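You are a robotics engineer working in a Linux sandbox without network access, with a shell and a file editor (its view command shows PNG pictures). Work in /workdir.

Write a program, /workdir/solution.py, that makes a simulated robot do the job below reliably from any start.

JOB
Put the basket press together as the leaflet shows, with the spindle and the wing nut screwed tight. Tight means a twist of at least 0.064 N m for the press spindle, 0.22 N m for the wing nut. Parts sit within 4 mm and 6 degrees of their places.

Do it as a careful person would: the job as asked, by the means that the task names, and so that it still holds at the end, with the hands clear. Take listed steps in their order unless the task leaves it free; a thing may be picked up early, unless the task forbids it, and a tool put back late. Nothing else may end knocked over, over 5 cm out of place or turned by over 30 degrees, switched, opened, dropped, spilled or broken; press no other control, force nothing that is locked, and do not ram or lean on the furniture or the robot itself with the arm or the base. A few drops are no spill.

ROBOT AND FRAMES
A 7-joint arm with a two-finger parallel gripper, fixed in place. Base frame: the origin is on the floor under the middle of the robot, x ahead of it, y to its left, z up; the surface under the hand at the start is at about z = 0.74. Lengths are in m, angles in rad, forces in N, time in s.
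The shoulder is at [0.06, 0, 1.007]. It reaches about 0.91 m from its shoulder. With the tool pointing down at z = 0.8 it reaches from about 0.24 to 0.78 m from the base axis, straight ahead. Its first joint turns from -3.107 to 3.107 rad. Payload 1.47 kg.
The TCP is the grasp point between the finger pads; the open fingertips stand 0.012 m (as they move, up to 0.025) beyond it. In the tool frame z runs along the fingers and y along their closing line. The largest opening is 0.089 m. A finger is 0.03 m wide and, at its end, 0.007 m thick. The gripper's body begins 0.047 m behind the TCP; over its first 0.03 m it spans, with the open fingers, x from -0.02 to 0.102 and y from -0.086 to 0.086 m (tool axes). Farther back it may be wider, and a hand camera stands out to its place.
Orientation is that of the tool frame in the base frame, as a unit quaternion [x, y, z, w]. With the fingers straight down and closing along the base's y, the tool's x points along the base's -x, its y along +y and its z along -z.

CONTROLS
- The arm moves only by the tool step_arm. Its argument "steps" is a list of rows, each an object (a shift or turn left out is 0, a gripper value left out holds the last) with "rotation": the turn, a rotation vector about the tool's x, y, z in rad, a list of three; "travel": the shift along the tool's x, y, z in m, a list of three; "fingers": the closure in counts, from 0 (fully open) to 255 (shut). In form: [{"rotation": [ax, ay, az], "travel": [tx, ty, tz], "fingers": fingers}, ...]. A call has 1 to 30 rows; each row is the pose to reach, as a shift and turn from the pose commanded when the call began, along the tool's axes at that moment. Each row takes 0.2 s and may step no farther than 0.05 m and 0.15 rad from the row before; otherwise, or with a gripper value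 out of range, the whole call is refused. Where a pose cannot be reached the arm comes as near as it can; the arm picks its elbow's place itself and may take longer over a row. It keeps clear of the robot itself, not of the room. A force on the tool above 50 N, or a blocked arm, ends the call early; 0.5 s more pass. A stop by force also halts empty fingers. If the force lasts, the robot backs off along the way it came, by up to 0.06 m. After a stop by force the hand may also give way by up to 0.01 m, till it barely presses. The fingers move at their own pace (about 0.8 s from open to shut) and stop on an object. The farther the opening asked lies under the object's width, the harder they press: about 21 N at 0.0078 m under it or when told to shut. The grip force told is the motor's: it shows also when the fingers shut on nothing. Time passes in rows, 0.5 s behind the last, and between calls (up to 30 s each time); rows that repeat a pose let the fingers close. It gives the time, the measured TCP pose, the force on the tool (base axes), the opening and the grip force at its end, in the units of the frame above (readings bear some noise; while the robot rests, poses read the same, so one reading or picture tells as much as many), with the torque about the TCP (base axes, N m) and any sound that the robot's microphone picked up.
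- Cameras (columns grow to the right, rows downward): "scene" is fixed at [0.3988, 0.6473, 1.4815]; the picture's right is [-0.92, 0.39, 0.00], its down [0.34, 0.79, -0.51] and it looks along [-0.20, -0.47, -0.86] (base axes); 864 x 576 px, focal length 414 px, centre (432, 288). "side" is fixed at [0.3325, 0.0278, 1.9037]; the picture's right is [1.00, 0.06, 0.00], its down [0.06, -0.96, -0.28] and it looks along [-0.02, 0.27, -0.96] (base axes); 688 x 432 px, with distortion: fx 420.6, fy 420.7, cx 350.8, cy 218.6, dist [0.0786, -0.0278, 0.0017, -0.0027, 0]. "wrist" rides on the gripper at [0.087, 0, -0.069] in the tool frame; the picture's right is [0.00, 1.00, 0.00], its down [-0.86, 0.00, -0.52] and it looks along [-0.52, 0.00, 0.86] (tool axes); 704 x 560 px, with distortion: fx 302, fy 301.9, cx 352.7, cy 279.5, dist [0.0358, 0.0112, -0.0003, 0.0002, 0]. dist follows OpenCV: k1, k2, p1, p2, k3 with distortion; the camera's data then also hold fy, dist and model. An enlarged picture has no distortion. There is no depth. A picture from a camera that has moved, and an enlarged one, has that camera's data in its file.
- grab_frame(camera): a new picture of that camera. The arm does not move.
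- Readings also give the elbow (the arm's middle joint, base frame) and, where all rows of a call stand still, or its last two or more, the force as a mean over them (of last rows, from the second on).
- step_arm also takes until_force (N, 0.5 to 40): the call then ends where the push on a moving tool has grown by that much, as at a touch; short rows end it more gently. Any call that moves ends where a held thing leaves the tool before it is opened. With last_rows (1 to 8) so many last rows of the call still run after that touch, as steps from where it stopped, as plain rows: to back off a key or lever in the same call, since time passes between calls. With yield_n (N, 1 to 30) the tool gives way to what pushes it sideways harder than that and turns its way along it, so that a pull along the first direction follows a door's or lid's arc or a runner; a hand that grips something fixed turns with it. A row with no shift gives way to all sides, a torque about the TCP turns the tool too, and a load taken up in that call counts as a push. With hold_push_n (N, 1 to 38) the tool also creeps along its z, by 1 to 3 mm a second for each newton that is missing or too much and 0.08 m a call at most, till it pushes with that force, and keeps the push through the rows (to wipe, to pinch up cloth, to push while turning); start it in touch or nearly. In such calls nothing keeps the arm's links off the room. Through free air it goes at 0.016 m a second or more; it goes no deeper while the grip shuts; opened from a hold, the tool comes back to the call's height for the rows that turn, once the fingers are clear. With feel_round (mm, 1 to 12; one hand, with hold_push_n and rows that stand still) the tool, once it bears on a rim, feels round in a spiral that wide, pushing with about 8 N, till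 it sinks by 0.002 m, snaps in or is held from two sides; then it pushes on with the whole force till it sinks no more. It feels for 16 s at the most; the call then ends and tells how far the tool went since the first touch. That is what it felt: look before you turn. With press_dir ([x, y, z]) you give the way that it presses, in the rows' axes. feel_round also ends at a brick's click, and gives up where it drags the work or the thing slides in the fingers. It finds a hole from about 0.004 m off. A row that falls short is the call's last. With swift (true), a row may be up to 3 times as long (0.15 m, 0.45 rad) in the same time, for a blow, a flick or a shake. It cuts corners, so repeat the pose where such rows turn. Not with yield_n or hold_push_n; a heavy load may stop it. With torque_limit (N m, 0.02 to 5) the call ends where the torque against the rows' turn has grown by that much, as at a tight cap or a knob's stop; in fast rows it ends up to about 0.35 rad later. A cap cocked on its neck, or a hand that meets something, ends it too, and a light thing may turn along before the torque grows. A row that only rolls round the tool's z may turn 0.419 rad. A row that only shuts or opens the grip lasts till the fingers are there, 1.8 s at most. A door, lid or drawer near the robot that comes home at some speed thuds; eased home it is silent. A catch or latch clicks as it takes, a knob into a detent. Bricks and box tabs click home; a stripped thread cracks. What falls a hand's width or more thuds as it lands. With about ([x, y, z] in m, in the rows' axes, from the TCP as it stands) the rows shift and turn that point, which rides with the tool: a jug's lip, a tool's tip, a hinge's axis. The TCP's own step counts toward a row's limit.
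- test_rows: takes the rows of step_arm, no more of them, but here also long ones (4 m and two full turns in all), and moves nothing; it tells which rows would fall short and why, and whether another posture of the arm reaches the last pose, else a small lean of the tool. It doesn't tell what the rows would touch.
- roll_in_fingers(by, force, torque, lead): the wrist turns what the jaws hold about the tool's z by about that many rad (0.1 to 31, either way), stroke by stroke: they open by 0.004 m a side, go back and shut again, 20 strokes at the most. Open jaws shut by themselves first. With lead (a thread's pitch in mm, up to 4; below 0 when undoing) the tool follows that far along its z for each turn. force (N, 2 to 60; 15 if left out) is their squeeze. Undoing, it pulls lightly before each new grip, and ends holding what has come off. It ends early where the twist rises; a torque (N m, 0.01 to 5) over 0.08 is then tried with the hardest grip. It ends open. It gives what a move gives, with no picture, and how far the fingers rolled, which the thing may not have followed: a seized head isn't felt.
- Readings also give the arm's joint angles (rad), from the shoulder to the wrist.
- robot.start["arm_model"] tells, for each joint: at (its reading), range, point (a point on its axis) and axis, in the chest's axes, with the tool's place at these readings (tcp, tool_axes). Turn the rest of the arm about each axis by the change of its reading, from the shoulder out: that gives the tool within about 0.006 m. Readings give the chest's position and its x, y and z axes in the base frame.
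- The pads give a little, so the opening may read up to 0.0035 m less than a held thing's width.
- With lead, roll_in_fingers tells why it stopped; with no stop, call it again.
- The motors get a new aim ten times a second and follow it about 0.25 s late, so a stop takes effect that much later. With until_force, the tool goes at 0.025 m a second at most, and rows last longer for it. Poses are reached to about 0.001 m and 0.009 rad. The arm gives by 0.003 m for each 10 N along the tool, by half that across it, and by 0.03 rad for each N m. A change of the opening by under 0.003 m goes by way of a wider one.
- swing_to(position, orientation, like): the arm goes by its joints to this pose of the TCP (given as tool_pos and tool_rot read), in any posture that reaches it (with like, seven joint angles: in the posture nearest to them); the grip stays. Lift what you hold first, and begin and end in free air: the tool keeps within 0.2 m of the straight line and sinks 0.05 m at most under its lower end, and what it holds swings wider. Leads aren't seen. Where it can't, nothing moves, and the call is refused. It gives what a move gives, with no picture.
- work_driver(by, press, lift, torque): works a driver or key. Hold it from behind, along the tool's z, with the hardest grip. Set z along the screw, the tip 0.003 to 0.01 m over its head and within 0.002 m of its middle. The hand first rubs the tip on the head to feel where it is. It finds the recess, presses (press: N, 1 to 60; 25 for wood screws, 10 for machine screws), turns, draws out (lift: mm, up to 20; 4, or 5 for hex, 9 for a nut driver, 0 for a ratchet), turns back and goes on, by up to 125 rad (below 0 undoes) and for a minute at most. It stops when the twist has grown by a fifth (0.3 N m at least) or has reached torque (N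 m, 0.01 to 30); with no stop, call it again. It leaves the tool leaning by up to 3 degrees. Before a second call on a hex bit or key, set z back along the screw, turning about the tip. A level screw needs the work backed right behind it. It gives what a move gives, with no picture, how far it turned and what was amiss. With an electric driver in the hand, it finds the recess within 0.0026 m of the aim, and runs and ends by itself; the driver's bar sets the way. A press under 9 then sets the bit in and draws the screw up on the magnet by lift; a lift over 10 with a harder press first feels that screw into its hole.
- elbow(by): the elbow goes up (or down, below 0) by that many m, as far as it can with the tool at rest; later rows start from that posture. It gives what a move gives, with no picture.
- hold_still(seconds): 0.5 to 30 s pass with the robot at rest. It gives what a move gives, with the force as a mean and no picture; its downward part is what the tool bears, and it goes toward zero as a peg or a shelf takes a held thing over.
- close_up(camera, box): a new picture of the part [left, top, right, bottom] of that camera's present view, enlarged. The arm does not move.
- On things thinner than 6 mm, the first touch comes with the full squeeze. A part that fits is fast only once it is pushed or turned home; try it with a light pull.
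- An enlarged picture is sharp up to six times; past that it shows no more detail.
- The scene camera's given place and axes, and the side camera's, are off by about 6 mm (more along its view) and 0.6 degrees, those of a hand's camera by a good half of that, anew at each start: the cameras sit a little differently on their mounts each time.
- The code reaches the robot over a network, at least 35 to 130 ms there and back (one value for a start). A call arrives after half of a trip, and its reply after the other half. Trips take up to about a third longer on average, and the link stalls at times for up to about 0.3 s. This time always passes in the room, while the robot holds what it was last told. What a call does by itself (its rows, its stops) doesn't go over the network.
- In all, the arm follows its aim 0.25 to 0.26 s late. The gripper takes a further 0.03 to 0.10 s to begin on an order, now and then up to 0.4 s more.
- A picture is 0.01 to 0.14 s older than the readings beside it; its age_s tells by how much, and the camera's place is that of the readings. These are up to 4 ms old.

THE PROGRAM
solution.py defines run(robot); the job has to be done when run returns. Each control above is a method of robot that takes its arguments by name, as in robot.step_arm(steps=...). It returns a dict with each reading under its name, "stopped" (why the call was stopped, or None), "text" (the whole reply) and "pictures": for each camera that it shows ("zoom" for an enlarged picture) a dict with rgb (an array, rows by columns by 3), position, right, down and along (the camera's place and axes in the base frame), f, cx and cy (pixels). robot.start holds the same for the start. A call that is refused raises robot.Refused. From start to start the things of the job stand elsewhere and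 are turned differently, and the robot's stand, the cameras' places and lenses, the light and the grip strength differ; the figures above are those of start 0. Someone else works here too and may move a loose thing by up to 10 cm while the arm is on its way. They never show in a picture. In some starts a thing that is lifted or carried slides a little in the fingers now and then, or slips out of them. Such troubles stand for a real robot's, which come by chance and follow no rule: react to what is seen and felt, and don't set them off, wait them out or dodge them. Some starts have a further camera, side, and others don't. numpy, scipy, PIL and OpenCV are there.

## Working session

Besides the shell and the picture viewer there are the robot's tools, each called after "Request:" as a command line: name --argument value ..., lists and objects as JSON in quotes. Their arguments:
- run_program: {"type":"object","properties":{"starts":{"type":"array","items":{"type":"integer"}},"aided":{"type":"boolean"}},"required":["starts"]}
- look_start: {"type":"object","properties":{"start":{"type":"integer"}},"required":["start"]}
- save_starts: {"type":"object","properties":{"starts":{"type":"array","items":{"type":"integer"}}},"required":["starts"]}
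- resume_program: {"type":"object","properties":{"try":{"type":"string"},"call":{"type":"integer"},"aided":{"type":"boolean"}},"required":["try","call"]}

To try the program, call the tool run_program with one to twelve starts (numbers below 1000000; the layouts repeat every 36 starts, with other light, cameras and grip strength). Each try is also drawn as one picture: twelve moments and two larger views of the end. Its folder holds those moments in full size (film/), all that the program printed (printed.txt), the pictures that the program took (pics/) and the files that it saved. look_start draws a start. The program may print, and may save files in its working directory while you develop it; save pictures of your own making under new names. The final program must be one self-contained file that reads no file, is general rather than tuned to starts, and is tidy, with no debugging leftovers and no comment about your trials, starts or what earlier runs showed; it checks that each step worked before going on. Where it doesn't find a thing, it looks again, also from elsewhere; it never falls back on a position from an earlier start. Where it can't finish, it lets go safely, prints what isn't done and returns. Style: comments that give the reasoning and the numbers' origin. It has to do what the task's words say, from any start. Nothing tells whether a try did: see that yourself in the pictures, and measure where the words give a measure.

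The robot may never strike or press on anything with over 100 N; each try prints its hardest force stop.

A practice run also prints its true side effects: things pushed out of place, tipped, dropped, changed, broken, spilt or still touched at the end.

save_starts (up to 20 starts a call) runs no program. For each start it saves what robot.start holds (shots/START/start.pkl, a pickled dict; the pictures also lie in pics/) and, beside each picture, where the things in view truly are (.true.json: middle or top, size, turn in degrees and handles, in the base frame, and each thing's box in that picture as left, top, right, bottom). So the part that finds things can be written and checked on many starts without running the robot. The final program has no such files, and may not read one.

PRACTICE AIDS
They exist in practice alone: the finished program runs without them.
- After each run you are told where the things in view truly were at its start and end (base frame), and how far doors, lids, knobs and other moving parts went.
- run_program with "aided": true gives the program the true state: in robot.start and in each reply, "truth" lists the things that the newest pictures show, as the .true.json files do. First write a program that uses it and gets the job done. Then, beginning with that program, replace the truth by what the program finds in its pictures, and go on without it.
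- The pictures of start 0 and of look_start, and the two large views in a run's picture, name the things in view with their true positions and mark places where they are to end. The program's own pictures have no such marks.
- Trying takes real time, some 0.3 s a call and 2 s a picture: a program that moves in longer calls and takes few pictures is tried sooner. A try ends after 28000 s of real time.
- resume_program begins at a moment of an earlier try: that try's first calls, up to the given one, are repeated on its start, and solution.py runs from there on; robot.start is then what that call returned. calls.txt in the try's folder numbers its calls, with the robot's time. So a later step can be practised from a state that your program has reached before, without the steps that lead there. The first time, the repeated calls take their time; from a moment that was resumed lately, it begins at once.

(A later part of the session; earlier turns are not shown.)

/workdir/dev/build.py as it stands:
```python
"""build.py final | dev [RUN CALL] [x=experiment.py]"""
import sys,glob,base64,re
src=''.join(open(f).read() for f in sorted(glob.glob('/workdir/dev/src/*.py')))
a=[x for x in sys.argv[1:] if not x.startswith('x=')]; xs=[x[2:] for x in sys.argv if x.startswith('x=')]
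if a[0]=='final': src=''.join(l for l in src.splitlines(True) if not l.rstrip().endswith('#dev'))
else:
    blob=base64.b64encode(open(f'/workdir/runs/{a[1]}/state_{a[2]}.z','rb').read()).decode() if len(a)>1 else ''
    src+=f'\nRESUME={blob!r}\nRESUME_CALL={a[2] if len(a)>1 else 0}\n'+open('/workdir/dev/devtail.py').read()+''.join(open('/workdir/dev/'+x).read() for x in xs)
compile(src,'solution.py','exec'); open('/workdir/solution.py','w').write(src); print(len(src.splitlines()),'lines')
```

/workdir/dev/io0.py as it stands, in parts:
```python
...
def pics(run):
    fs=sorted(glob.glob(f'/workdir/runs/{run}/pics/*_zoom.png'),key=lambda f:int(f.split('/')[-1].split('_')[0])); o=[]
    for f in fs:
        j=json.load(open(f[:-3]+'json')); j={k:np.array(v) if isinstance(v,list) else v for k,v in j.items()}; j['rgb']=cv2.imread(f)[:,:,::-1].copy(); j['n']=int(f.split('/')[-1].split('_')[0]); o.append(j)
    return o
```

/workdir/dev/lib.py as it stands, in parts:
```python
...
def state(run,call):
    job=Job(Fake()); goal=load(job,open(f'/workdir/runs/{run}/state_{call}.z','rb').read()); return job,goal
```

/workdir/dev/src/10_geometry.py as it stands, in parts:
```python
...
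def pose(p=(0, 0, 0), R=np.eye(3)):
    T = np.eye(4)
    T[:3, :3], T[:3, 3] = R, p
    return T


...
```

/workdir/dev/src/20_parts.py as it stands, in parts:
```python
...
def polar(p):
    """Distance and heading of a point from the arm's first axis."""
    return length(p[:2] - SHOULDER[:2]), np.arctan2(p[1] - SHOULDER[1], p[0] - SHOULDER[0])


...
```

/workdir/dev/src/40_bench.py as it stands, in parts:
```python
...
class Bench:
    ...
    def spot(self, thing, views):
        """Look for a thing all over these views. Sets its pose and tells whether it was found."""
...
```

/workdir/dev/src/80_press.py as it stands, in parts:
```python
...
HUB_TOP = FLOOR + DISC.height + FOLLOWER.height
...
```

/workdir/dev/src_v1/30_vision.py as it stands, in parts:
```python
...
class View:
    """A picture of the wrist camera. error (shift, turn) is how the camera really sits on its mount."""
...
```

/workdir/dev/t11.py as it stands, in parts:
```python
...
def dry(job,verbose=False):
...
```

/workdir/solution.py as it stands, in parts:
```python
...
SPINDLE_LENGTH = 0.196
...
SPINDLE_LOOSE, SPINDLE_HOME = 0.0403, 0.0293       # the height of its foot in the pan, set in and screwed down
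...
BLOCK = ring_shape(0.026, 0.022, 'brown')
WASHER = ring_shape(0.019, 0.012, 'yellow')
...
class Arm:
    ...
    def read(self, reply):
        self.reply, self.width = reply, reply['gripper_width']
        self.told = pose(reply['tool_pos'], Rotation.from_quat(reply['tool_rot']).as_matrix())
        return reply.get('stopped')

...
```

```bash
        """A picture with this point in its middle."""
        bench, T = self.bench, hand_pose(point, polar(point)[1] + roll, tilt)
        for farther in np.arange(0, 0.2, 0.02):
            T = shifted(T, point - apply(T @ MOUNT, (distance + farther) * UP))
            if bench.room is None or min(clearances(bench, bench.solids(), HAND + finger_solids(OPEN), T)) > 0.02:
                break
        self.travel(T)
        return self.arm.look(apply(pose(point), 0.1 * DRUM * [1.3, 1.3, 0.3]))

    def overview(self, distance, heading, z=1.24):
        """A picture straight down from high above everything."""
        self.travel(hand_pose(cartesian(distance, heading, z - 0.1), heading, 0.52))
        return self.arm.look()

    def look_at(self, *things):
        """A picture from where the hand is, enlarged round these things."""
        return self.arm.look(np.vstack([thing.shape.solids.at(thing.pose).skin for thing in things if thing]))

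    # ----- keeping track -----

    def track(self, thing, view):
        """Bring the pose of a thing on the table up to date. Tells whether the view shows it."""
        T, support = self.bench.fit(thing, thing.pose, [view], 0.005)
        log('track', thing.name, support, 1000 * (T - thing.pose)[:2, 3], wrap(yaw_of(T) - yaw_of(thing.pose)))  #dev
        # What a thing holds hides much of it; then it is enough that the rest is where it was.
        seen = support > SURE or support > 0.7 * SURE and close(T, thing.pose, 0.002, 0.02)
        if seen:
            thing.put(T)
        return seen

    def search_for(self, thing):
        """Look for a thing that isn't where it was: from above that place, then from farther round."""
        distance, heading = polar(thing.pose[:3, 3])
        views = []
        for nearer, aside in [(0, 0), (0.1, 0.3), (0.1, -0.3), (0.25, 0.7), (0.25, -0.7)]:
            views.append(self.overview(np.clip(distance - nearer, 0.35, 0.66), heading + aside))
            if self.bench.spot(thing, views[-2:]):
                log('found', thing.name, thing.pose[:3, 3])  #dev
                return True
        return False

    def find(self, thing):
        if not self.search_for(thing):
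            raise GiveUp(f'the {thing.name} is nowhere to be seen')

    def in_hand(self, view):
        """Bring the seat of the held part up to date. Tells whether the view shows it."""
        thing = self.held
        T, support = self.bench.fit_held(thing, view)
        d = inverse(view.tool) @ T @ inverse(thing.seat)  #dev
        log('in hand', thing.name, support, 1000 * d[:3, 3], np.degrees(rotvec(d)), 1000 * self.arm.width)  #dev
        if support > SURE:
            thing.put(inverse(view.tool) @ T, self.arm)
            self.arm.pivot = thing.seat[:3, 3]
        return support > SURE

    def measure(self, thing, view, turns=0.0):
        """Where this view shows a part that was set down, and its support."""
        self.track(thing.base or thing, view)
        T, support = self.bench.fit_seated(thing, [view], turns)
        log('measure', thing.name, support, 1000 * (T - thing.pose)[:3, 3], np.degrees(rotvec(T @ inverse(thing.pose))))  #dev
        return T, support

    def seated(self, thing):
        """Whether a part sits where it was put, by less than the task allows. If not, find out where it is."""
        for roll in (None, 1.0, -1.0):
            middle = apply(thing.pose, thing.shape.height / 2 * UP)
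            T, support = self.measure(thing, self.view_from(middle, roll, 0.1, 0.26) if roll
                                      else self.look_at(thing, thing.base))
            if support > 0.9 * SURE and close(T, thing.pose, 0.0035, 0.08):
                return True
            log('NOT SEATED')  #dev
            if support > SURE and roll:
                thing.put(T if thing.base is None else inverse(thing.base.pose) @ T, thing.base, thing.depth)
                return False
        # It was felt to go home; so unless it shows elsewhere, it is there and hard to see.
        return not self.search_for(thing)

    # ----- taking -----

    def passing(self, thing, grip):
        """From how far above this grip the fingers pass the part's top."""
        tips = finger_solids(round(grip.opening, 3)).at(spin(grip.skew) @ grip.seat).at(thing.pose).skin[:, 2].min()
        return thing.shape.solids.at(thing.pose).skin[:, 2].max() + 0.006 - tips

    def take(self, thing, grip):
        """Go to a part, see that it is still there, and grip it."""
        arm, whole, planned = self.arm, thing.base or thing, thing.pose
        T = planned @ spin(grip.skew) @ grip.seat
        arm.fingers(grip.opening)
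        self.travel(shifted(T, max(0.07, self.passing(thing, grip) + 0.03) * UP))
        if not self.track(whole, arm.look()):
            self.find(whole)
        elif apart(planned, thing.pose) < 0.008:
            return self.grasp(thing, grip)
        raise Mishap(f'the {whole.name} has moved')

    def grasp(self, thing, grip):
        arm, T = self.arm, thing.pose @ spin(grip.skew) @ grip.seat
        expect(arm.line(shifted(T, self.passing(thing, grip) * UP), T, until_force=6))
        arm.settle(T)
        arm.fingers(grip.width - 0.012)        # 8 mm under the width gives the full squeeze
        log('gripped', 1000 * arm.width, 1000 * (arm.pose - T)[:3, 3], arm.reply['wrist_force'], arm.reply['grip_force'])  #dev
        if not -0.0035 < arm.width - grip.width < 0.002:
            arm.fingers(grip.opening)
            raise Mishap(f'the fingers missed the {thing.name}')

    def pick(self, thing, grip, goal):
        arm, depth = self.arm, thing.depth
        log('take', thing.name, thing.pose[:3, 3], 'pick', to_joint_like(thing.pose @ spin(grip.skew) @ grip.seat), 'place', to_joint_like(pose_of(goal) @ grip.seat), goal.base and goal.base.name)  #dev
        self.take(thing, grip)
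        seat = inverse(arm.pose) @ thing.pose @ spin(grip.skew)
        seat[1, 3] = inverse(grip.seat)[1, 3]          # the jaws have centred it
        thing.put(seat, arm)
        self.held, self.grip, self.tries, arm.pivot = thing, grip, 0, seat[:3, 3]
        self.spare = [goal] * (goal.base is not self.bench.pan)
        expect(arm.lift(depth + 0.012, pace=0.008))

    def pick_for(self, thing, goals):
        """Pick a part up for one of these goals; or, if other parts stand in the hand's way, one of those."""
        bench = self.bench
        loose = sorted((other for other in bench.things if other.base is None and other.shape in GRIPS
                        and other is not thing), key=lambda other: apart(other.pose, thing.pose))
        for count in range(len(loose[:3]) + 1):
            leg = Plan(bench, thing, *loose[:count]).first_leg(goals)
            if leg and count:
                other = loose[count - 1]
                leg = Plan(bench, other).first_leg(free_spots(bench, other, keep_off=thing))
            if leg:
                return self.pick(other if count else thing, *leg)
        raise GiveUp(f"the {thing.name} stands where the hand can't take it")

    # ----- setting down -----

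    def top_of(self, base):
        return max(thing.shape.solids.at(thing.pose).skin[:, 2].max() for thing in [base, *self.bench.within(base)])

    def hold_at(self, goal, rise):
        """The tool's pose that has the held part so far above its goal."""
        return shifted(pose_of(goal), rise * UP) @ inverse(self.held.seat)

    def goal_for(self, goals):
        """The best of these goals for the part as it sits in the fingers, or else a place to change the grip."""
        plan, grips = Plan(self.bench, self.held), [self.grip._replace(seat=inverse(self.held.seat), skew=0.0)]
        leg = (plan.best(None, grips, goals) or plan.best(None, grips, self.spare)
               or plan.best(None, grips, plan.stopovers()))
        if not leg:
            raise GiveUp(f"the {self.held.name} sits in the fingers so that it can't be set down")
        return leg[1]

    def aim(self, goals):
        """Bring the held part over one of these goals, and see both in one picture."""
        for _ in range(5):
            goal = self.goal_for(goals)
            base, planned = goal.base, self.hold_at(goal, 0)
            top = TABLE + 0.02 if base is None else self.top_of(base)
            self.travel(self.hold_at(goal, top + 0.02 + SAG - pose_of(goal)[2, 3]))
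            view = self.look_at(self.held, base)
            if not self.in_hand(view):
                raise Mishap(f"the {self.held.name} doesn't sit in the fingers as it was taken")
            if base and not self.track(base, view):
                self.find(base)
            elif close(planned, self.hold_at(goal, 0), 0.006, 0.05):
                return goal
        raise Mishap(f"the {self.held.name} and its place don't keep still")

    def above(self, goal):
        """How far the held part is above the height at which it may be let go."""
        return self.held.pose[2, 3] - pose_of(goal)[2, 3] - goal.short

    def lower(self, goal, feel):
        """Set the held part into its seat; with feel, it is moved about on the rim till it sinks in."""
        arm = self.arm
        mouth = self.hold_at(goal, goal.depth + 0.004)
        expect(arm.line(mouth, until_force=6))
        arm.settle(mouth)
        mark('mouth', self, goal)  #dev
        stopped = arm.line(self.hold_at(goal, goal.short - 0.002), pace=0.004, until_force=5)
        log('lowered', bool(stopped), 1000 * self.above(goal), 1000 * (self.held.pose - pose_of(goal))[:2, 3], arm.reply['wrist_force'])  #dev
        for _ in range(8):
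            if self.dropped():
                raise Mishap(f'the {self.held.name} has left the fingers')
            left = self.above(goal)
            if left < 0.003 or goal.short and left < 0.02:
                return
            # It binds, as the hand is stiff and a little off. Let the hand give way sideways, or open the way by feel.
            arm.press(8, **(dict(feel_round=4) if feel else dict(yield_n=2)))
            log('pushed', arm.reply['stopped'], 1000 * self.above(goal), 1000 * (self.held.pose - pose_of(goal))[:2, 3], arm.reply['wrist_force'])  #dev
            if left - self.above(goal) < 0.002:
                break
        # It may be down all the same, having slid in the fingers; a picture will tell once it is let go.
        self.in_hand(arm.look())
        if self.above(goal) > 0.006:
            raise Mishap(f"the {self.held.name} doesn't go down")

    def let_go(self, goal):
        self.arm.fingers(self.grip.width + LET_GO)
        self.held.put(goal.seat, goal.base, goal.depth)
        self.held, self.arm.pivot = None, np.zeros(3)

    def withdraw(self, thing, by=0.03):
        """Up, till the fingertips are so far above this thing."""
        tips = finger_solids(round(self.arm.width, 3)).at(self.arm.pose).skin[:, 2].min()
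        expect(self.arm.lift(max(0.005, self.top_of(thing) + by - tips), pace=0.012))

    def set_down(self, goals):
        """Put the held part in one of these goals, or else aside. Tells whether it is now in the press."""
        thing = self.held
        self.tries += 1
        goal = self.aim(goals if self.tries <= 3 else [])
        self.lower(goal, feel=self.tries == 3)
        self.let_go(goal)
        self.withdraw(thing)
        seated = self.seated(thing)
        self.arm.raise_elbow()
        return seated and goal.base is self.bench.pan

    def fit(self, thing, goals):
        """Bring a part to one of these goals, or at least a stage nearer. Tells whether it is there."""
        if not self.held:
            self.pick_for(thing, goals)
        return self.set_down(goals if self.held is thing else [])

    # ----- mishaps -----

    def dropped(self):
        """Whether the jaws have shut as far as they were told to, so that nothing is between them."""
        return self.held and self.arm.width < max(0, self.grip.width - 0.012) + 0.0015

    def recover(self):
        """After a mishap, get the hand clear and find out how things stand."""
        arm, lost = self.arm, self.dropped() and self.held
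        mark('mishap', self)  #dev
        self.arm.robot.grab_frame(camera='scene')  #dev
        arm.look()  #dev
        if lost:
            lost.put(upright((*lost.pose[:2, 3], TABLE), yaw_of(lost.pose)))
            self.held, arm.pivot = None, np.zeros(3)
        elif not self.held and arm.reply['grip_force'] > 3:
            arm.fingers(arm.width + LET_GO)
        arm.lift(0.03, pace=0.008)
        arm.raise_elbow()
        if lost:
            self.find(lost)

    def persist(self, name, step):
        """Repeat a step till it tells that it is done."""
        shaken = False
        for _ in range(14):
            try:
                if shaken:
                    self.recover()
                    shaken = False
                mark('step ' + name, self) if self.bench.room is not None else None  #dev
                if step():
                    return
            except Mishap as mishap:
                print(f'{name}: {mishap}')
                log('MISHAP', name, mishap, 1000 * self.arm.width, self.arm.pose[:3, 3], self.arm.reply['wrist_force'])  #dev
                shaken = True
        raise GiveUp(f'too many mishaps with {name}')

    def leave(self):
        """Put down what is held, in a free place if that can be done and else where the hand is, and get clear."""
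        arm = self.arm
        for _ in range(2):
            with contextlib.suppress(GiveUp, Mishap):
                if self.held and not self.dropped():
                    self.set_down([])
        with contextlib.suppress(Mishap):
            if self.held and not self.dropped():
                arm.lift(TABLE - arm.pose[2, 3], until_force=4)
            arm.fingers(arm.width + 2 * LET_GO)
            arm.lift(0.1, pace=0.012)
EOF
cat > dev/src/80_press.py <<'EOF'


# ---------------------------------------------------------------------------
# The leaflet's steps. Each tells whether it is done, and is called again till it is.
# ---------------------------------------------------------------------------

HUB_TOP = FLOOR + DISC.height + FOLLOWER.height
SPINDLE_TOP = SPINDLE_HOME + SPINDLE_LENGTH
# Some 40 to 50 % more than the task asks for, since a twist is read with a noise of 0.02 N m.
SPINDLE_TWIST, NUT_TWIST = 0.1, 0.31


class Job(Worker):
    def survey(self):
        arm, bench = self.arm, self.bench
        # The wrist may begin turned far round: unwind it high above the table.
        expect(arm.lift(max(0.01, 1.15 - arm.pose[2, 3])))
        expect(arm.unwind())
        arm.raise_elbow()

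        views, first = [], polar(arm.pose[:3, 3])[1]
        for heading in (first, 0.4, -0.4, 1.2, -1.2):
            views.append(self.overview(0.42, heading, 1.27))
            bench.tint = np.median(views[-1].image[:300, :, 1:], (0, 1))
            if bench.spot(bench.pan, views[-1:]):
                break
        else:
            raise GiveUp('the pan is nowhere to be seen')
        centre, heading = bench.pan.pose[:3, 3] + FLOOR * UP, polar(bench.pan.pose[:3, 3])[1]
        views += [self.overview(0.5, heading + 0.7), self.overview(0.56, heading), self.overview(0.58, heading - 0.55)]
        views += [self.view_from(centre, roll, 0.0, 0.46) for roll in (-1.6, 1.6)]
        self.calibrate(views)

        for distance, aside in [(0.4, -0.9), (0.4, 1.0), (0.68, 0.45), (0.68, -0.35), (0.3, 0.0), (None, None)]:
            missing = [thing for thing in bench.things if thing.base is None and not thing.known
                       and not bench.spot(thing, views)]
            if not missing:
                break
            if distance is None:
                raise GiveUp('not found: ' + ', '.join(thing.name for thing in missing))
            views.append(self.overview(distance, heading + aside))
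        bench.map_room(views)
        # Now that it is known where the hand may go, views from as near as the work will be.
        self.calibrate(views + [self.view_from(centre, roll, 0.3, 0.31) for roll in (2.2, 0.0)])
        return True

    def calibrate(self, views):
        self.bench.take_tint(views)
        error = self.bench.calibrate(views)
        if error is None:
            raise Mishap("the pictures of the pan don't agree")
        self.arm.error = error

    def draw_pan_near(self):
        """The parts go in from straight above, which the arm can do up to 0.635 m from its first axis.

        A pan that stands farther off is drawn in by its ring of sockets, with the fingers as a hook.
        """
        arm, bench, pan = self.arm, self.bench, self.bench.pan
        distance, heading = polar(pan.pose[:3, 3])
        if distance < 0.635:
            return True
        others = bench.solids(pan)
        aside = max((0, 0.2, -0.2, 0.4, -0.4), key=lambda aside: others.gap(
            PAN.solids.at(shifted(pan.pose, (0.625 - distance) / np.cos(aside) * level(heading + aside))), 0.015))
        opening, play = 0.03, 0.034            # fingers so far open meet the ring so far from its middle
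        back = -level(heading + aside)
        inside = hand_pose(apply(pan.pose, (FLOOR + 0.005 + fingertip(opening)) * UP), heading + aside)
        arm.fingers(opening)
        self.travel(shifted(inside, 0.1 * UP))
        if self.track(pan, arm.look()):
            expect(arm.line(inside, until_force=6))
            stopped = arm.line(shifted(inside, (play + (distance - 0.622) / np.cos(aside)) * back), pace=0.004, until_force=30)
            log('dragged', stopped, arm.reply['wrist_force'])  #dev
            pan.put(shifted(pan.pose, max(0, (arm.pose - inside)[:3, 3] @ back - play) * back))
            arm.line(shifted(arm.pose, -0.012 * back))
            self.withdraw(pan)
        self.find(pan)
        return False

    def stack(self, thing, z, top, short=0.0):
        """Put a round part on the press's axis, with its underside at z; from top on down it is guided."""
        return self.fit(thing, [Goal(self.bench.pan, upright(z * UP, yaw), top - z, short) for yaw in ALL_ROUND])

    def next_of(self, things):
        """Of these like parts, the one to go on with: that in the hand or in work, else the nearest."""
        left = [thing for thing in things if thing not in self.fitted]
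        return min(left, key=lambda thing: (thing is not self.held, thing.base is not self.bench.pan,
                                            polar(thing.pose[:3, 3])[0]))

    def fit_disc(self):
        return self.stack(self.bench.disc, FLOOR, SOCKET_TOP)

    def fit_stave(self):
        """From the far side round to the near one, so that only the last has to go in between two."""
        bench, stave = self.bench, self.next_of(self.bench.staves)
        sockets = [socket_pose(k) for k in range(12)
                   if all(apart(socket_pose(k), other.seat) > 0.01 for other in self.fitted)]
        socket = max(sockets, key=lambda seat: polar(apply(bench.pan.pose, seat[:3, 3]))[0])
        return self.fit(stave, [Goal(bench.pan, socket @ spin(yaw), SOCKET_TOP - FLOOR) for yaw in (0, PI)])

    def fit_hoop(self):
        """It rests on the staves' shoulders, with its ears square to the spout."""
        seats = [upright((FLOOR + STAVE_SHOULDER) * UP, yaw) for yaw in (PI / 2, -PI / 2)]
        return self.fit(self.bench.hoop, [Goal(self.bench.pan, seat, STAVE_TOP - STAVE_SHOULDER) for seat in seats])

    def fit_follower(self):
        return self.stack(self.bench.follower, FLOOR + DISC.height, FLOOR + STAVE_TOP)

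    def fit_spindle(self):
        return self.stack(self.bench.spindle, SPINDLE_LOOSE, HUB_TOP)

    def screw_spindle(self):
        arm, pan, spindle = self.arm, self.bench.pan, self.bench.spindle
        here = Goal(pan, spindle.seat)
        leg = Plan(self.bench, spindle).best(here, grips_at((0, 0), ALL_ROUND, 0.016, 0.14, [0.0]), [here])
        if not leg:
            raise GiveUp("the hand can't get at the spindle from straight above")
        self.take(spindle, leg[0])
        start = arm.pose[2, 3]
        arm.call('roll_in_fingers', by=31, force=15, torque=SPINDLE_TWIST, lead=1000 * PITCH)
        tight = 'torque asked' in arm.reply['text']
        log('rolled', 1000 * (arm.pose[2, 3] - start), arm.reply['text'].split('chest axes')[-1][50:].replace('\n', ' '), arm.reply['stopped'])  #dev
        sunk = max(SPINDLE_HOME, spindle.seat[2, 3] + arm.pose[2, 3] - start)
        spindle.put(pose((SPINDLE_HOME if tight else sunk) * UP), pan)
        self.withdraw(spindle)
        expect(arm.unwind())
        return self.seated(spindle) and tight

    def fit_lower_block(self):
        """The spindle's top would meet the palm, so this block slides down its last 16 mm by itself."""
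        return self.stack(self.next_of(self.bench.blocks), HUB_TOP, SPINDLE_TOP, 0.016)

    def fit_upper_block(self):
        return self.stack(self.next_of(self.bench.blocks), HUB_TOP + BLOCK.height, SPINDLE_TOP)

    def fit_washer(self):
        return self.stack(self.bench.washer, HUB_TOP + 2 * BLOCK.height, SPINDLE_TOP)

    def fit_nut(self):
        return self.stack(self.bench.nut, NUT_LOOSE, SPINDLE_TOP)

    def screw_nut(self):
        """By half turns, from a quarter turn to one side of the arm to as much to the other."""
        arm, pan, nut = self.arm, self.bench.pan, self.bench.nut
        grips = grips_at((0, 0), [0, PI], 0.030, 0.005, [0.0], play=0.01)
        snug = tight = False
        for _ in range(30):
            grip = min(grips, key=lambda grip: abs(wrap(roll_of(nut.pose @ grip.seat) - 0.9)))
            T = shifted(nut.pose @ grip.seat, (self.passing(nut, grip) + 0.004) * UP)
            if apart(T, arm.pose) > 0.005 or lean_of(arm.pose) < PI - 0.05:
                arm.fingers(grip.opening)
                self.travel(T)
            expect(arm.roll(roll_of(arm.pose) - roll_of(T)))
            T, support = self.measure(nut, self.look_at(nut, pan), turns=0.7)
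            if support > SURE:
                nut.put(upright((T[2, 3] - TABLE) * UP, yaw_of(T) - yaw_of(pan.pose)), pan)
            if tight:
                return True
            self.grasp(nut, grip)
            start = roll_of(arm.pose)
            if snug:
                tight = self.tighten(NUT_TWIST)
            else:
                snug = bool(arm.roll(start + PI / 2, PITCH, pace=0.14, torque_limit=0.5 * NUT_TWIST))
            turned = start - roll_of(arm.pose)
            log('stroke', snug, tight, turned, 1000 * nut.seat[2, 3], arm.reply['wrist_force'], arm.reply['moment'], 1000 * arm.width)  #dev
            nut.put(shifted(nut.seat @ spin(-turned), -PITCH * turned / (2 * PI) * UP), pan)
            arm.fingers(grip.opening)
            self.withdraw(nut, 0.01)
        raise GiveUp("the wing nut doesn't come tight")

    def tighten(self, twist):
        """Turn on in small steps till the hand, at rest, holds this twist. Tells whether it came to that."""
        arm = self.arm
        while roll_of(arm.pose) > -PI / 2:
            expect(arm.roll(0.07, PITCH, pace=0.04))
            log('twist', roll_of(arm.pose), arm.reply['moment'], arm.reply['wrist_force'], 1000 * arm.width)  #dev
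            if arm.reply['moment'][2] > twist:
                for _ in range(3): arm.call('hold_still', seconds=0.5); log('held', arm.reply['moment'])  #dev
                return True
        return False

    def inspect(self):
        """With the hand clear, see from two sides that all that shows of the press is still in place."""
        bench = self.bench
        centre = apply(bench.pan.pose, HUB_TOP * UP)
        self.withdraw(bench.nut)
        self.arm.fingers(OPEN)
        views = [self.view_from(centre, roll, 0.0, 0.3) for roll in (1.2, -1.2)]
        self.track(bench.pan, views[-1])
        for thing in bench.within(bench.pan):
            T, support = bench.fit_seated(thing, views)
            log('end', thing.name, support, 1000 * (T - thing.pose)[:3, 3], np.degrees(rotvec(T @ inverse(thing.pose))))  #dev
        return True

    def steps(self):
        return [('finding the parts', self.survey), ('the pan', self.draw_pan_near), ('the drain disc', self.fit_disc),
                *[(f'stave {k + 1}', self.fit_stave) for k in range(12)], ('the hoop', self.fit_hoop),
                ('the follower', self.fit_follower), ('the spindle', self.fit_spindle),
                ('tightening the spindle', self.screw_spindle), ('the lower block', self.fit_lower_block),
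                ('the upper block', self.fit_upper_block), ('the washer', self.fit_washer),
                ('the wing nut', self.fit_nut), ('tightening the wing nut', self.screw_nut),
                ('the last look', self.inspect)]

    def work(self):
        steps = self.steps()
        try:
            while steps:
                self.done = len(self.steps()) - len(steps)  #dev
                if self.done < SKIP: steps.pop(0); continue  #dev
                self.persist(*steps[0])
                self.fitted = self.bench.within(self.bench.pan)
                steps.pop(0)
            print('The press is put together.')
        except GiveUp as reason:
            self.leave()
            print(f'Stopped: {reason}. Not done: ' + ', '.join(name for name, _ in steps) + '.')


def run(robot):
    robot = Counted(robot)  #dev
    job = Job(robot)  #dev
    if resumed(job): return  #dev
    return job.work()  #dev
    Job(robot).work()
EOF
python3 - <<'EOF'
def sub(f,a,b):
    s=open(f).read(); assert a in s,(f,a); open(f,'w').write(s.replace(a,b,1))
sub('/workdir/dev/src/10_geometry.py','import copy\n','import contextlib\nimport copy\n')
sub('/workdir/dev/src/80_press.py','''class Job(Worker):
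''','''class Job(Worker):
    def __init__(self, robot):
        super().__init__(robot)
        self.fitted = []               # the parts of the steps that are done

''')
f='/workdir/dev/devtail.py'
sub(f,"things=[(t.seat, ref(job, t.base)) for t in b.things]","things=[(t.seat, ref(job, t.base), t.depth) for t in b.things], fitted=[ref(job, t) for t in job.fitted]")
sub(f,"EXTRA = ['tight', 'done']","EXTRA = ['tries', 'done']\nSKIP = 0")
sub(f,"    for t, (seat, base) in zip(b.things, st['things']): t.put(seat, deref(job, base))","    for t, (seat, base, *d) in zip(b.things, st['things']): t.put(seat, deref(job, base), *(d or [t.depth if t.base is deref(job, base) else 0]))\n    job.fitted = [deref(job, i) for i in st['fitted']] if 'fitted' in st else b.within(b.pan)")
sub(f,"    if 'experiment' in globals():","    global SKIP\n    SKIP = getattr(job, 'done', 0)\n    if 'experiment' in globals():")
sub(f,"    def __init__(s, robot): s._r = robot;","    def __init__(s, robot): s._r = robot;")
EOF
cat > dev/t11.py <<'EOF'
from lib import *
import sys,os
def dry(job,verbose=False):
    b=job.bench
    def pick(thing,grip,goal):
        A=thing.pose@spin(grip.skew)@grip.seat; B=pose_of(goal)@grip.seat; pl=Plan(b,thing)
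        lean=np.degrees(PI-lean_of(A))
        if verbose or goal.base is not b.pan or lean>30: print(f'   {thing.name[:8]:8} r{polar(thing.pose[:3,3])[0]:.2f} lean {lean:.0f} skew {grip.skew} w{grip.width:.3f} roll {to_joint_like(A)[3]:.1f}>{to_joint_like(B)[3]:.1f} crowd {pl.crowding(A,grip.opening):.2f} {pl.crowding(B,grip.width+LET_GO):.2f} {"" if goal.base is b.pan else "FERRY "+str(np.round(polar(pose_of(goal)[:3,3]),2))} t {time.time()-job.t0:.1f}')
        thing.put(goal.seat,goal.base,goal.depth); job.last=goal
    def fit(thing,goals):
        job.t0=time.time(); job.pick_for(thing,goals); return job.last.base is b.pan
    job.pick=pick; job.fit=fit
    r,h=polar(b.pan.pose[:3,3])
    if r>.635: b.pan.put(shifted(b.pan.pose,(.625-r)*level(h)))
    for name,step in job.steps():
        if name.startswith('tightening the sp'): b.spindle.put(pose(SPINDLE_HOME*UP),b.pan)
        if not step.__name__.startswith('fit_'): continue
        if name.startswith('stave') and all(s in job.fitted for s in b.staves): continue
        if name=='the drain disc' and b.disc in job.fitted: continue
        try:
            for _ in range(5):
                if step(): break
            else: print('  LOOP',name); return False
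        except GiveUp as e: print('   GIVEUP',e, round(time.time()-job.t0,1)); return False
        job.fitted=b.within(b.pan)
    return True
def bench_job(s):
    tint,err,seats,room,table=pickle.load(open(f'/tmp/bench{s}.pkl','rb'))
    job=Job(Fake()); b=job.bench; b.room,b.table=room,table
    for t,seat in zip(b.things,seats): t.seat=seat
    return job
if __name__=='__main__':
    for a in sys.argv[1:]:
        print(a)
        dry(state(*a.split(':'))[0] if ':' in a else bench_job(int(a)))
EOF
ls /tmp/bench*; ls runs/017_start1/state* runs/017_start10/state_25*; cd dev; time python3 t11.py 017_start10:259 017_start1:$(ls ../runs/017_start1/ | grep state | sed 's/[^0-9]//g' | sort -n | tail -1)
```

```text
/tmp/bench0.pkl
/tmp/bench1.pkl
/tmp/bench10.pkl
/tmp/bench19.pkl
/tmp/bench20.pkl
/tmp/bench27.pkl
/tmp/bench28.pkl
/tmp/bench29.pkl
/tmp/bench31.pkl
/tmp/bench32.pkl
/tmp/bench35.pkl
/tmp/bench9.pkl
runs/017_start1/state_18.z
runs/017_start1/state_27.z
runs/017_start1/state_30.z
runs/017_start10/state_255.z
runs/017_start10/state_259.z
017_start10:259
   hoop     r0.72 lean 0 skew 0.0 w0.005 roll 0.3>0.0 crowd 0.00 0.00 FERRY [0.63 0.37] t 0.6
017_start1:30
   drain di r0.84 lean 36 skew 0.0 w0.028 roll 0.2>-0.0 crowd 0.00 0.09  t 0.1
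real	0m5.938s
user	0m5.891s
sys	0m0.064s
```

```bash
cd /workdir; cat runs/017_start1/log.txt | cut -c1-200; cd dev; cat > t12.py <<'EOF'
from t11 import *
job,_=state('017_start1',30); b=job.bench
for t in b.things[:10]: print(t.name,t.pose[:2,3],np.round(polar(t.pose[:3,3]),2))
ps=pics('017_start1'); v=[View(p,0.046,job.arm.error) for p in ps[-1:]]
print(b.spot(b.disc,v), b.disc.pose[:3,3], polar(b.disc.pose[:3,3]))
dry(job)
EOF
python3 t12.py; time python3 t11.py 0 1 10 19 20 27 28 29 31 32 35 9
```

```text
[18 39] == step the pan q [-1.1  0.1  0.5  2.  -0.1  0.8  0.1]
[18 39] == step the drain disc q [-1.1  0.1  0.5  2.  -0.1  0.8  0.1]
[18 39] == fit drain disc q [-1.1  0.1  0.5  2.  -0.1  0.8  0.1]
[18 39] take drain disc [ 0.545 -0.685  0.74 ] pick [ 0.831 -0.957  0.774  0.171 -0.    -0.628 -0.   ] place [ 0.542 -0.571  0.819 -0.045 -0.    -0.628  0.   ] pan
[21 47] track drain disc 0.85 [1.24  0.159] 0.00
[26 54] gripped 16.30 [ 0.652 -0.228  0.704] [0.1, 0.2, 0.5]
[27 55] MISHAP drain disc the fingers missed the drain disc 46.10 [ 0.541 -0.679  0.775] [-0.8, -0.2, -0.4]
[27 55] == mishap q [-1.1  1.3  0.3  0.8 -0.3  0.4 -0.1]
[30 57] == fit drain disc q [-1.1  1.2  0.3  0.9 -0.3  0.5 -0.1]
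[30 57] take drain disc [ 0.546 -0.684  0.74 ] pick [ 0.831 -0.955  0.774  0.17  -0.    -0.628 -0.   ] place [ 0.542 -0.571  0.819 -0.045 -0.    -0.628  0.   ] pan
[33 59] track drain disc 0.01 [-3.153  2.143] 0.00
pan [ 0.522 -0.298] [ 0.55 -0.57]
rack [ 0.374 -0.012] [ 0.31 -0.04]
follower [ 0.543 -0.537] [ 0.72 -0.84]
stand [ 0.35  -0.684] [ 0.74 -1.17]
hoop [ 0.614 -0.054] [ 0.56 -0.1 ]
drain disc [ 0.546 -0.684] [ 0.84 -0.95]
wing nut [ 0.301 -0.575] [ 0.62 -1.17]
washer [ 0.444 -0.662] [ 0.77 -1.05]
block [ 0.332 -0.238] [ 0.36 -0.72]
block [ 0.28  -0.446] [ 0.5  -1.11]
True [ 0.625 -0.629  0.74 ] (np.float64(0.8455738031343388), np.float64(-0.8392981857514409))
   follower r0.72 lean 4 skew 0.0 w0.042 roll 0.1>0.0 crowd 0.00 0.00 FERRY [0.56 0.25] t 0.5
   drain di r0.85 lean 36 skew 0.0 w0.028 roll -0.2>-0.0 crowd 0.11 0.09  t 0.1
0
1
   drain di r0.84 lean 36 skew 0.0 w0.028 roll 0.2>-0.0 crowd 0.00 0.09  t 0.1
10
   hoop     r0.72 lean 0 skew 0.0 w0.005 roll 0.4>0.0 crowd 0.00 0.00 FERRY [0.63 0.37] t 0.5
19
20
   wing nut r0.82 lean 36 skew 0.0 w0.030 roll 0.7>0.0 crowd 0.00 0.01  t 0.0
27
28
   drain di r0.86 lean 44 skew 0.0 w0.028 roll -0.1>0.1 crowd 0.00 0.09  t 0.1
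29
31
   drain di r0.87 lean 52 skew 0.0 w0.028 roll -0.0>-0.1 crowd 0.00 0.19  t 0.1
32
   drain di r0.83 lean 36 skew 0.0 w0.028 roll 0.4>0.1 crowd 0.01 0.09  t 0.1
   wing nut r0.82 lean 28 skew 0.9 w0.030 roll -0.1>0.0 crowd 0.00 0.00 FERRY [0.58 1.54] t 0.1
35
9
   drain di r0.87 lean 52 skew 0.0 w0.028 roll -0.3>-0.1 crowd 0.13 0.19  t 0.1
   block    r0.86 lean 44 skew 0.0 w0.052 roll -0.1>-0.1 crowd 0.00 0.18  t 0.1
real	0m37.298s
user	0m37.200s
sys	0m0.256s
```

```bash
cd /workdir; python3 - <<'EOF'
def sub(f,a,b):
    s=open(f).read(); assert a in s,(f,a); open(f,'w').write(s.replace(a,b,1))
sub('dev/src/80_press.py','''            if tight:
                return True
            self.grasp''','''            if tight:
                return nut.seat[2, 3] < NUT_HOME + 0.003
            self.grasp''')
sub('dev/src/80_press.py','''SPINDLE_TOP = SPINDLE_HOME + SPINDLE_LENGTH
''','''SPINDLE_TOP = SPINDLE_HOME + SPINDLE_LENGTH
NUT_HOME = HUB_TOP + 2 * BLOCK.height + WASHER.height
''')
EOF
python3 dev/build.py final; python3 -m pyflakes solution.py 2>&1 | head; python3 -m pylint --version 2>&1 | head -1; python3 dev/build.py dev
```

```text
1667 lines
python3.13: No module named pyflakes
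python3.13: No module named pylint
1742 lines
```

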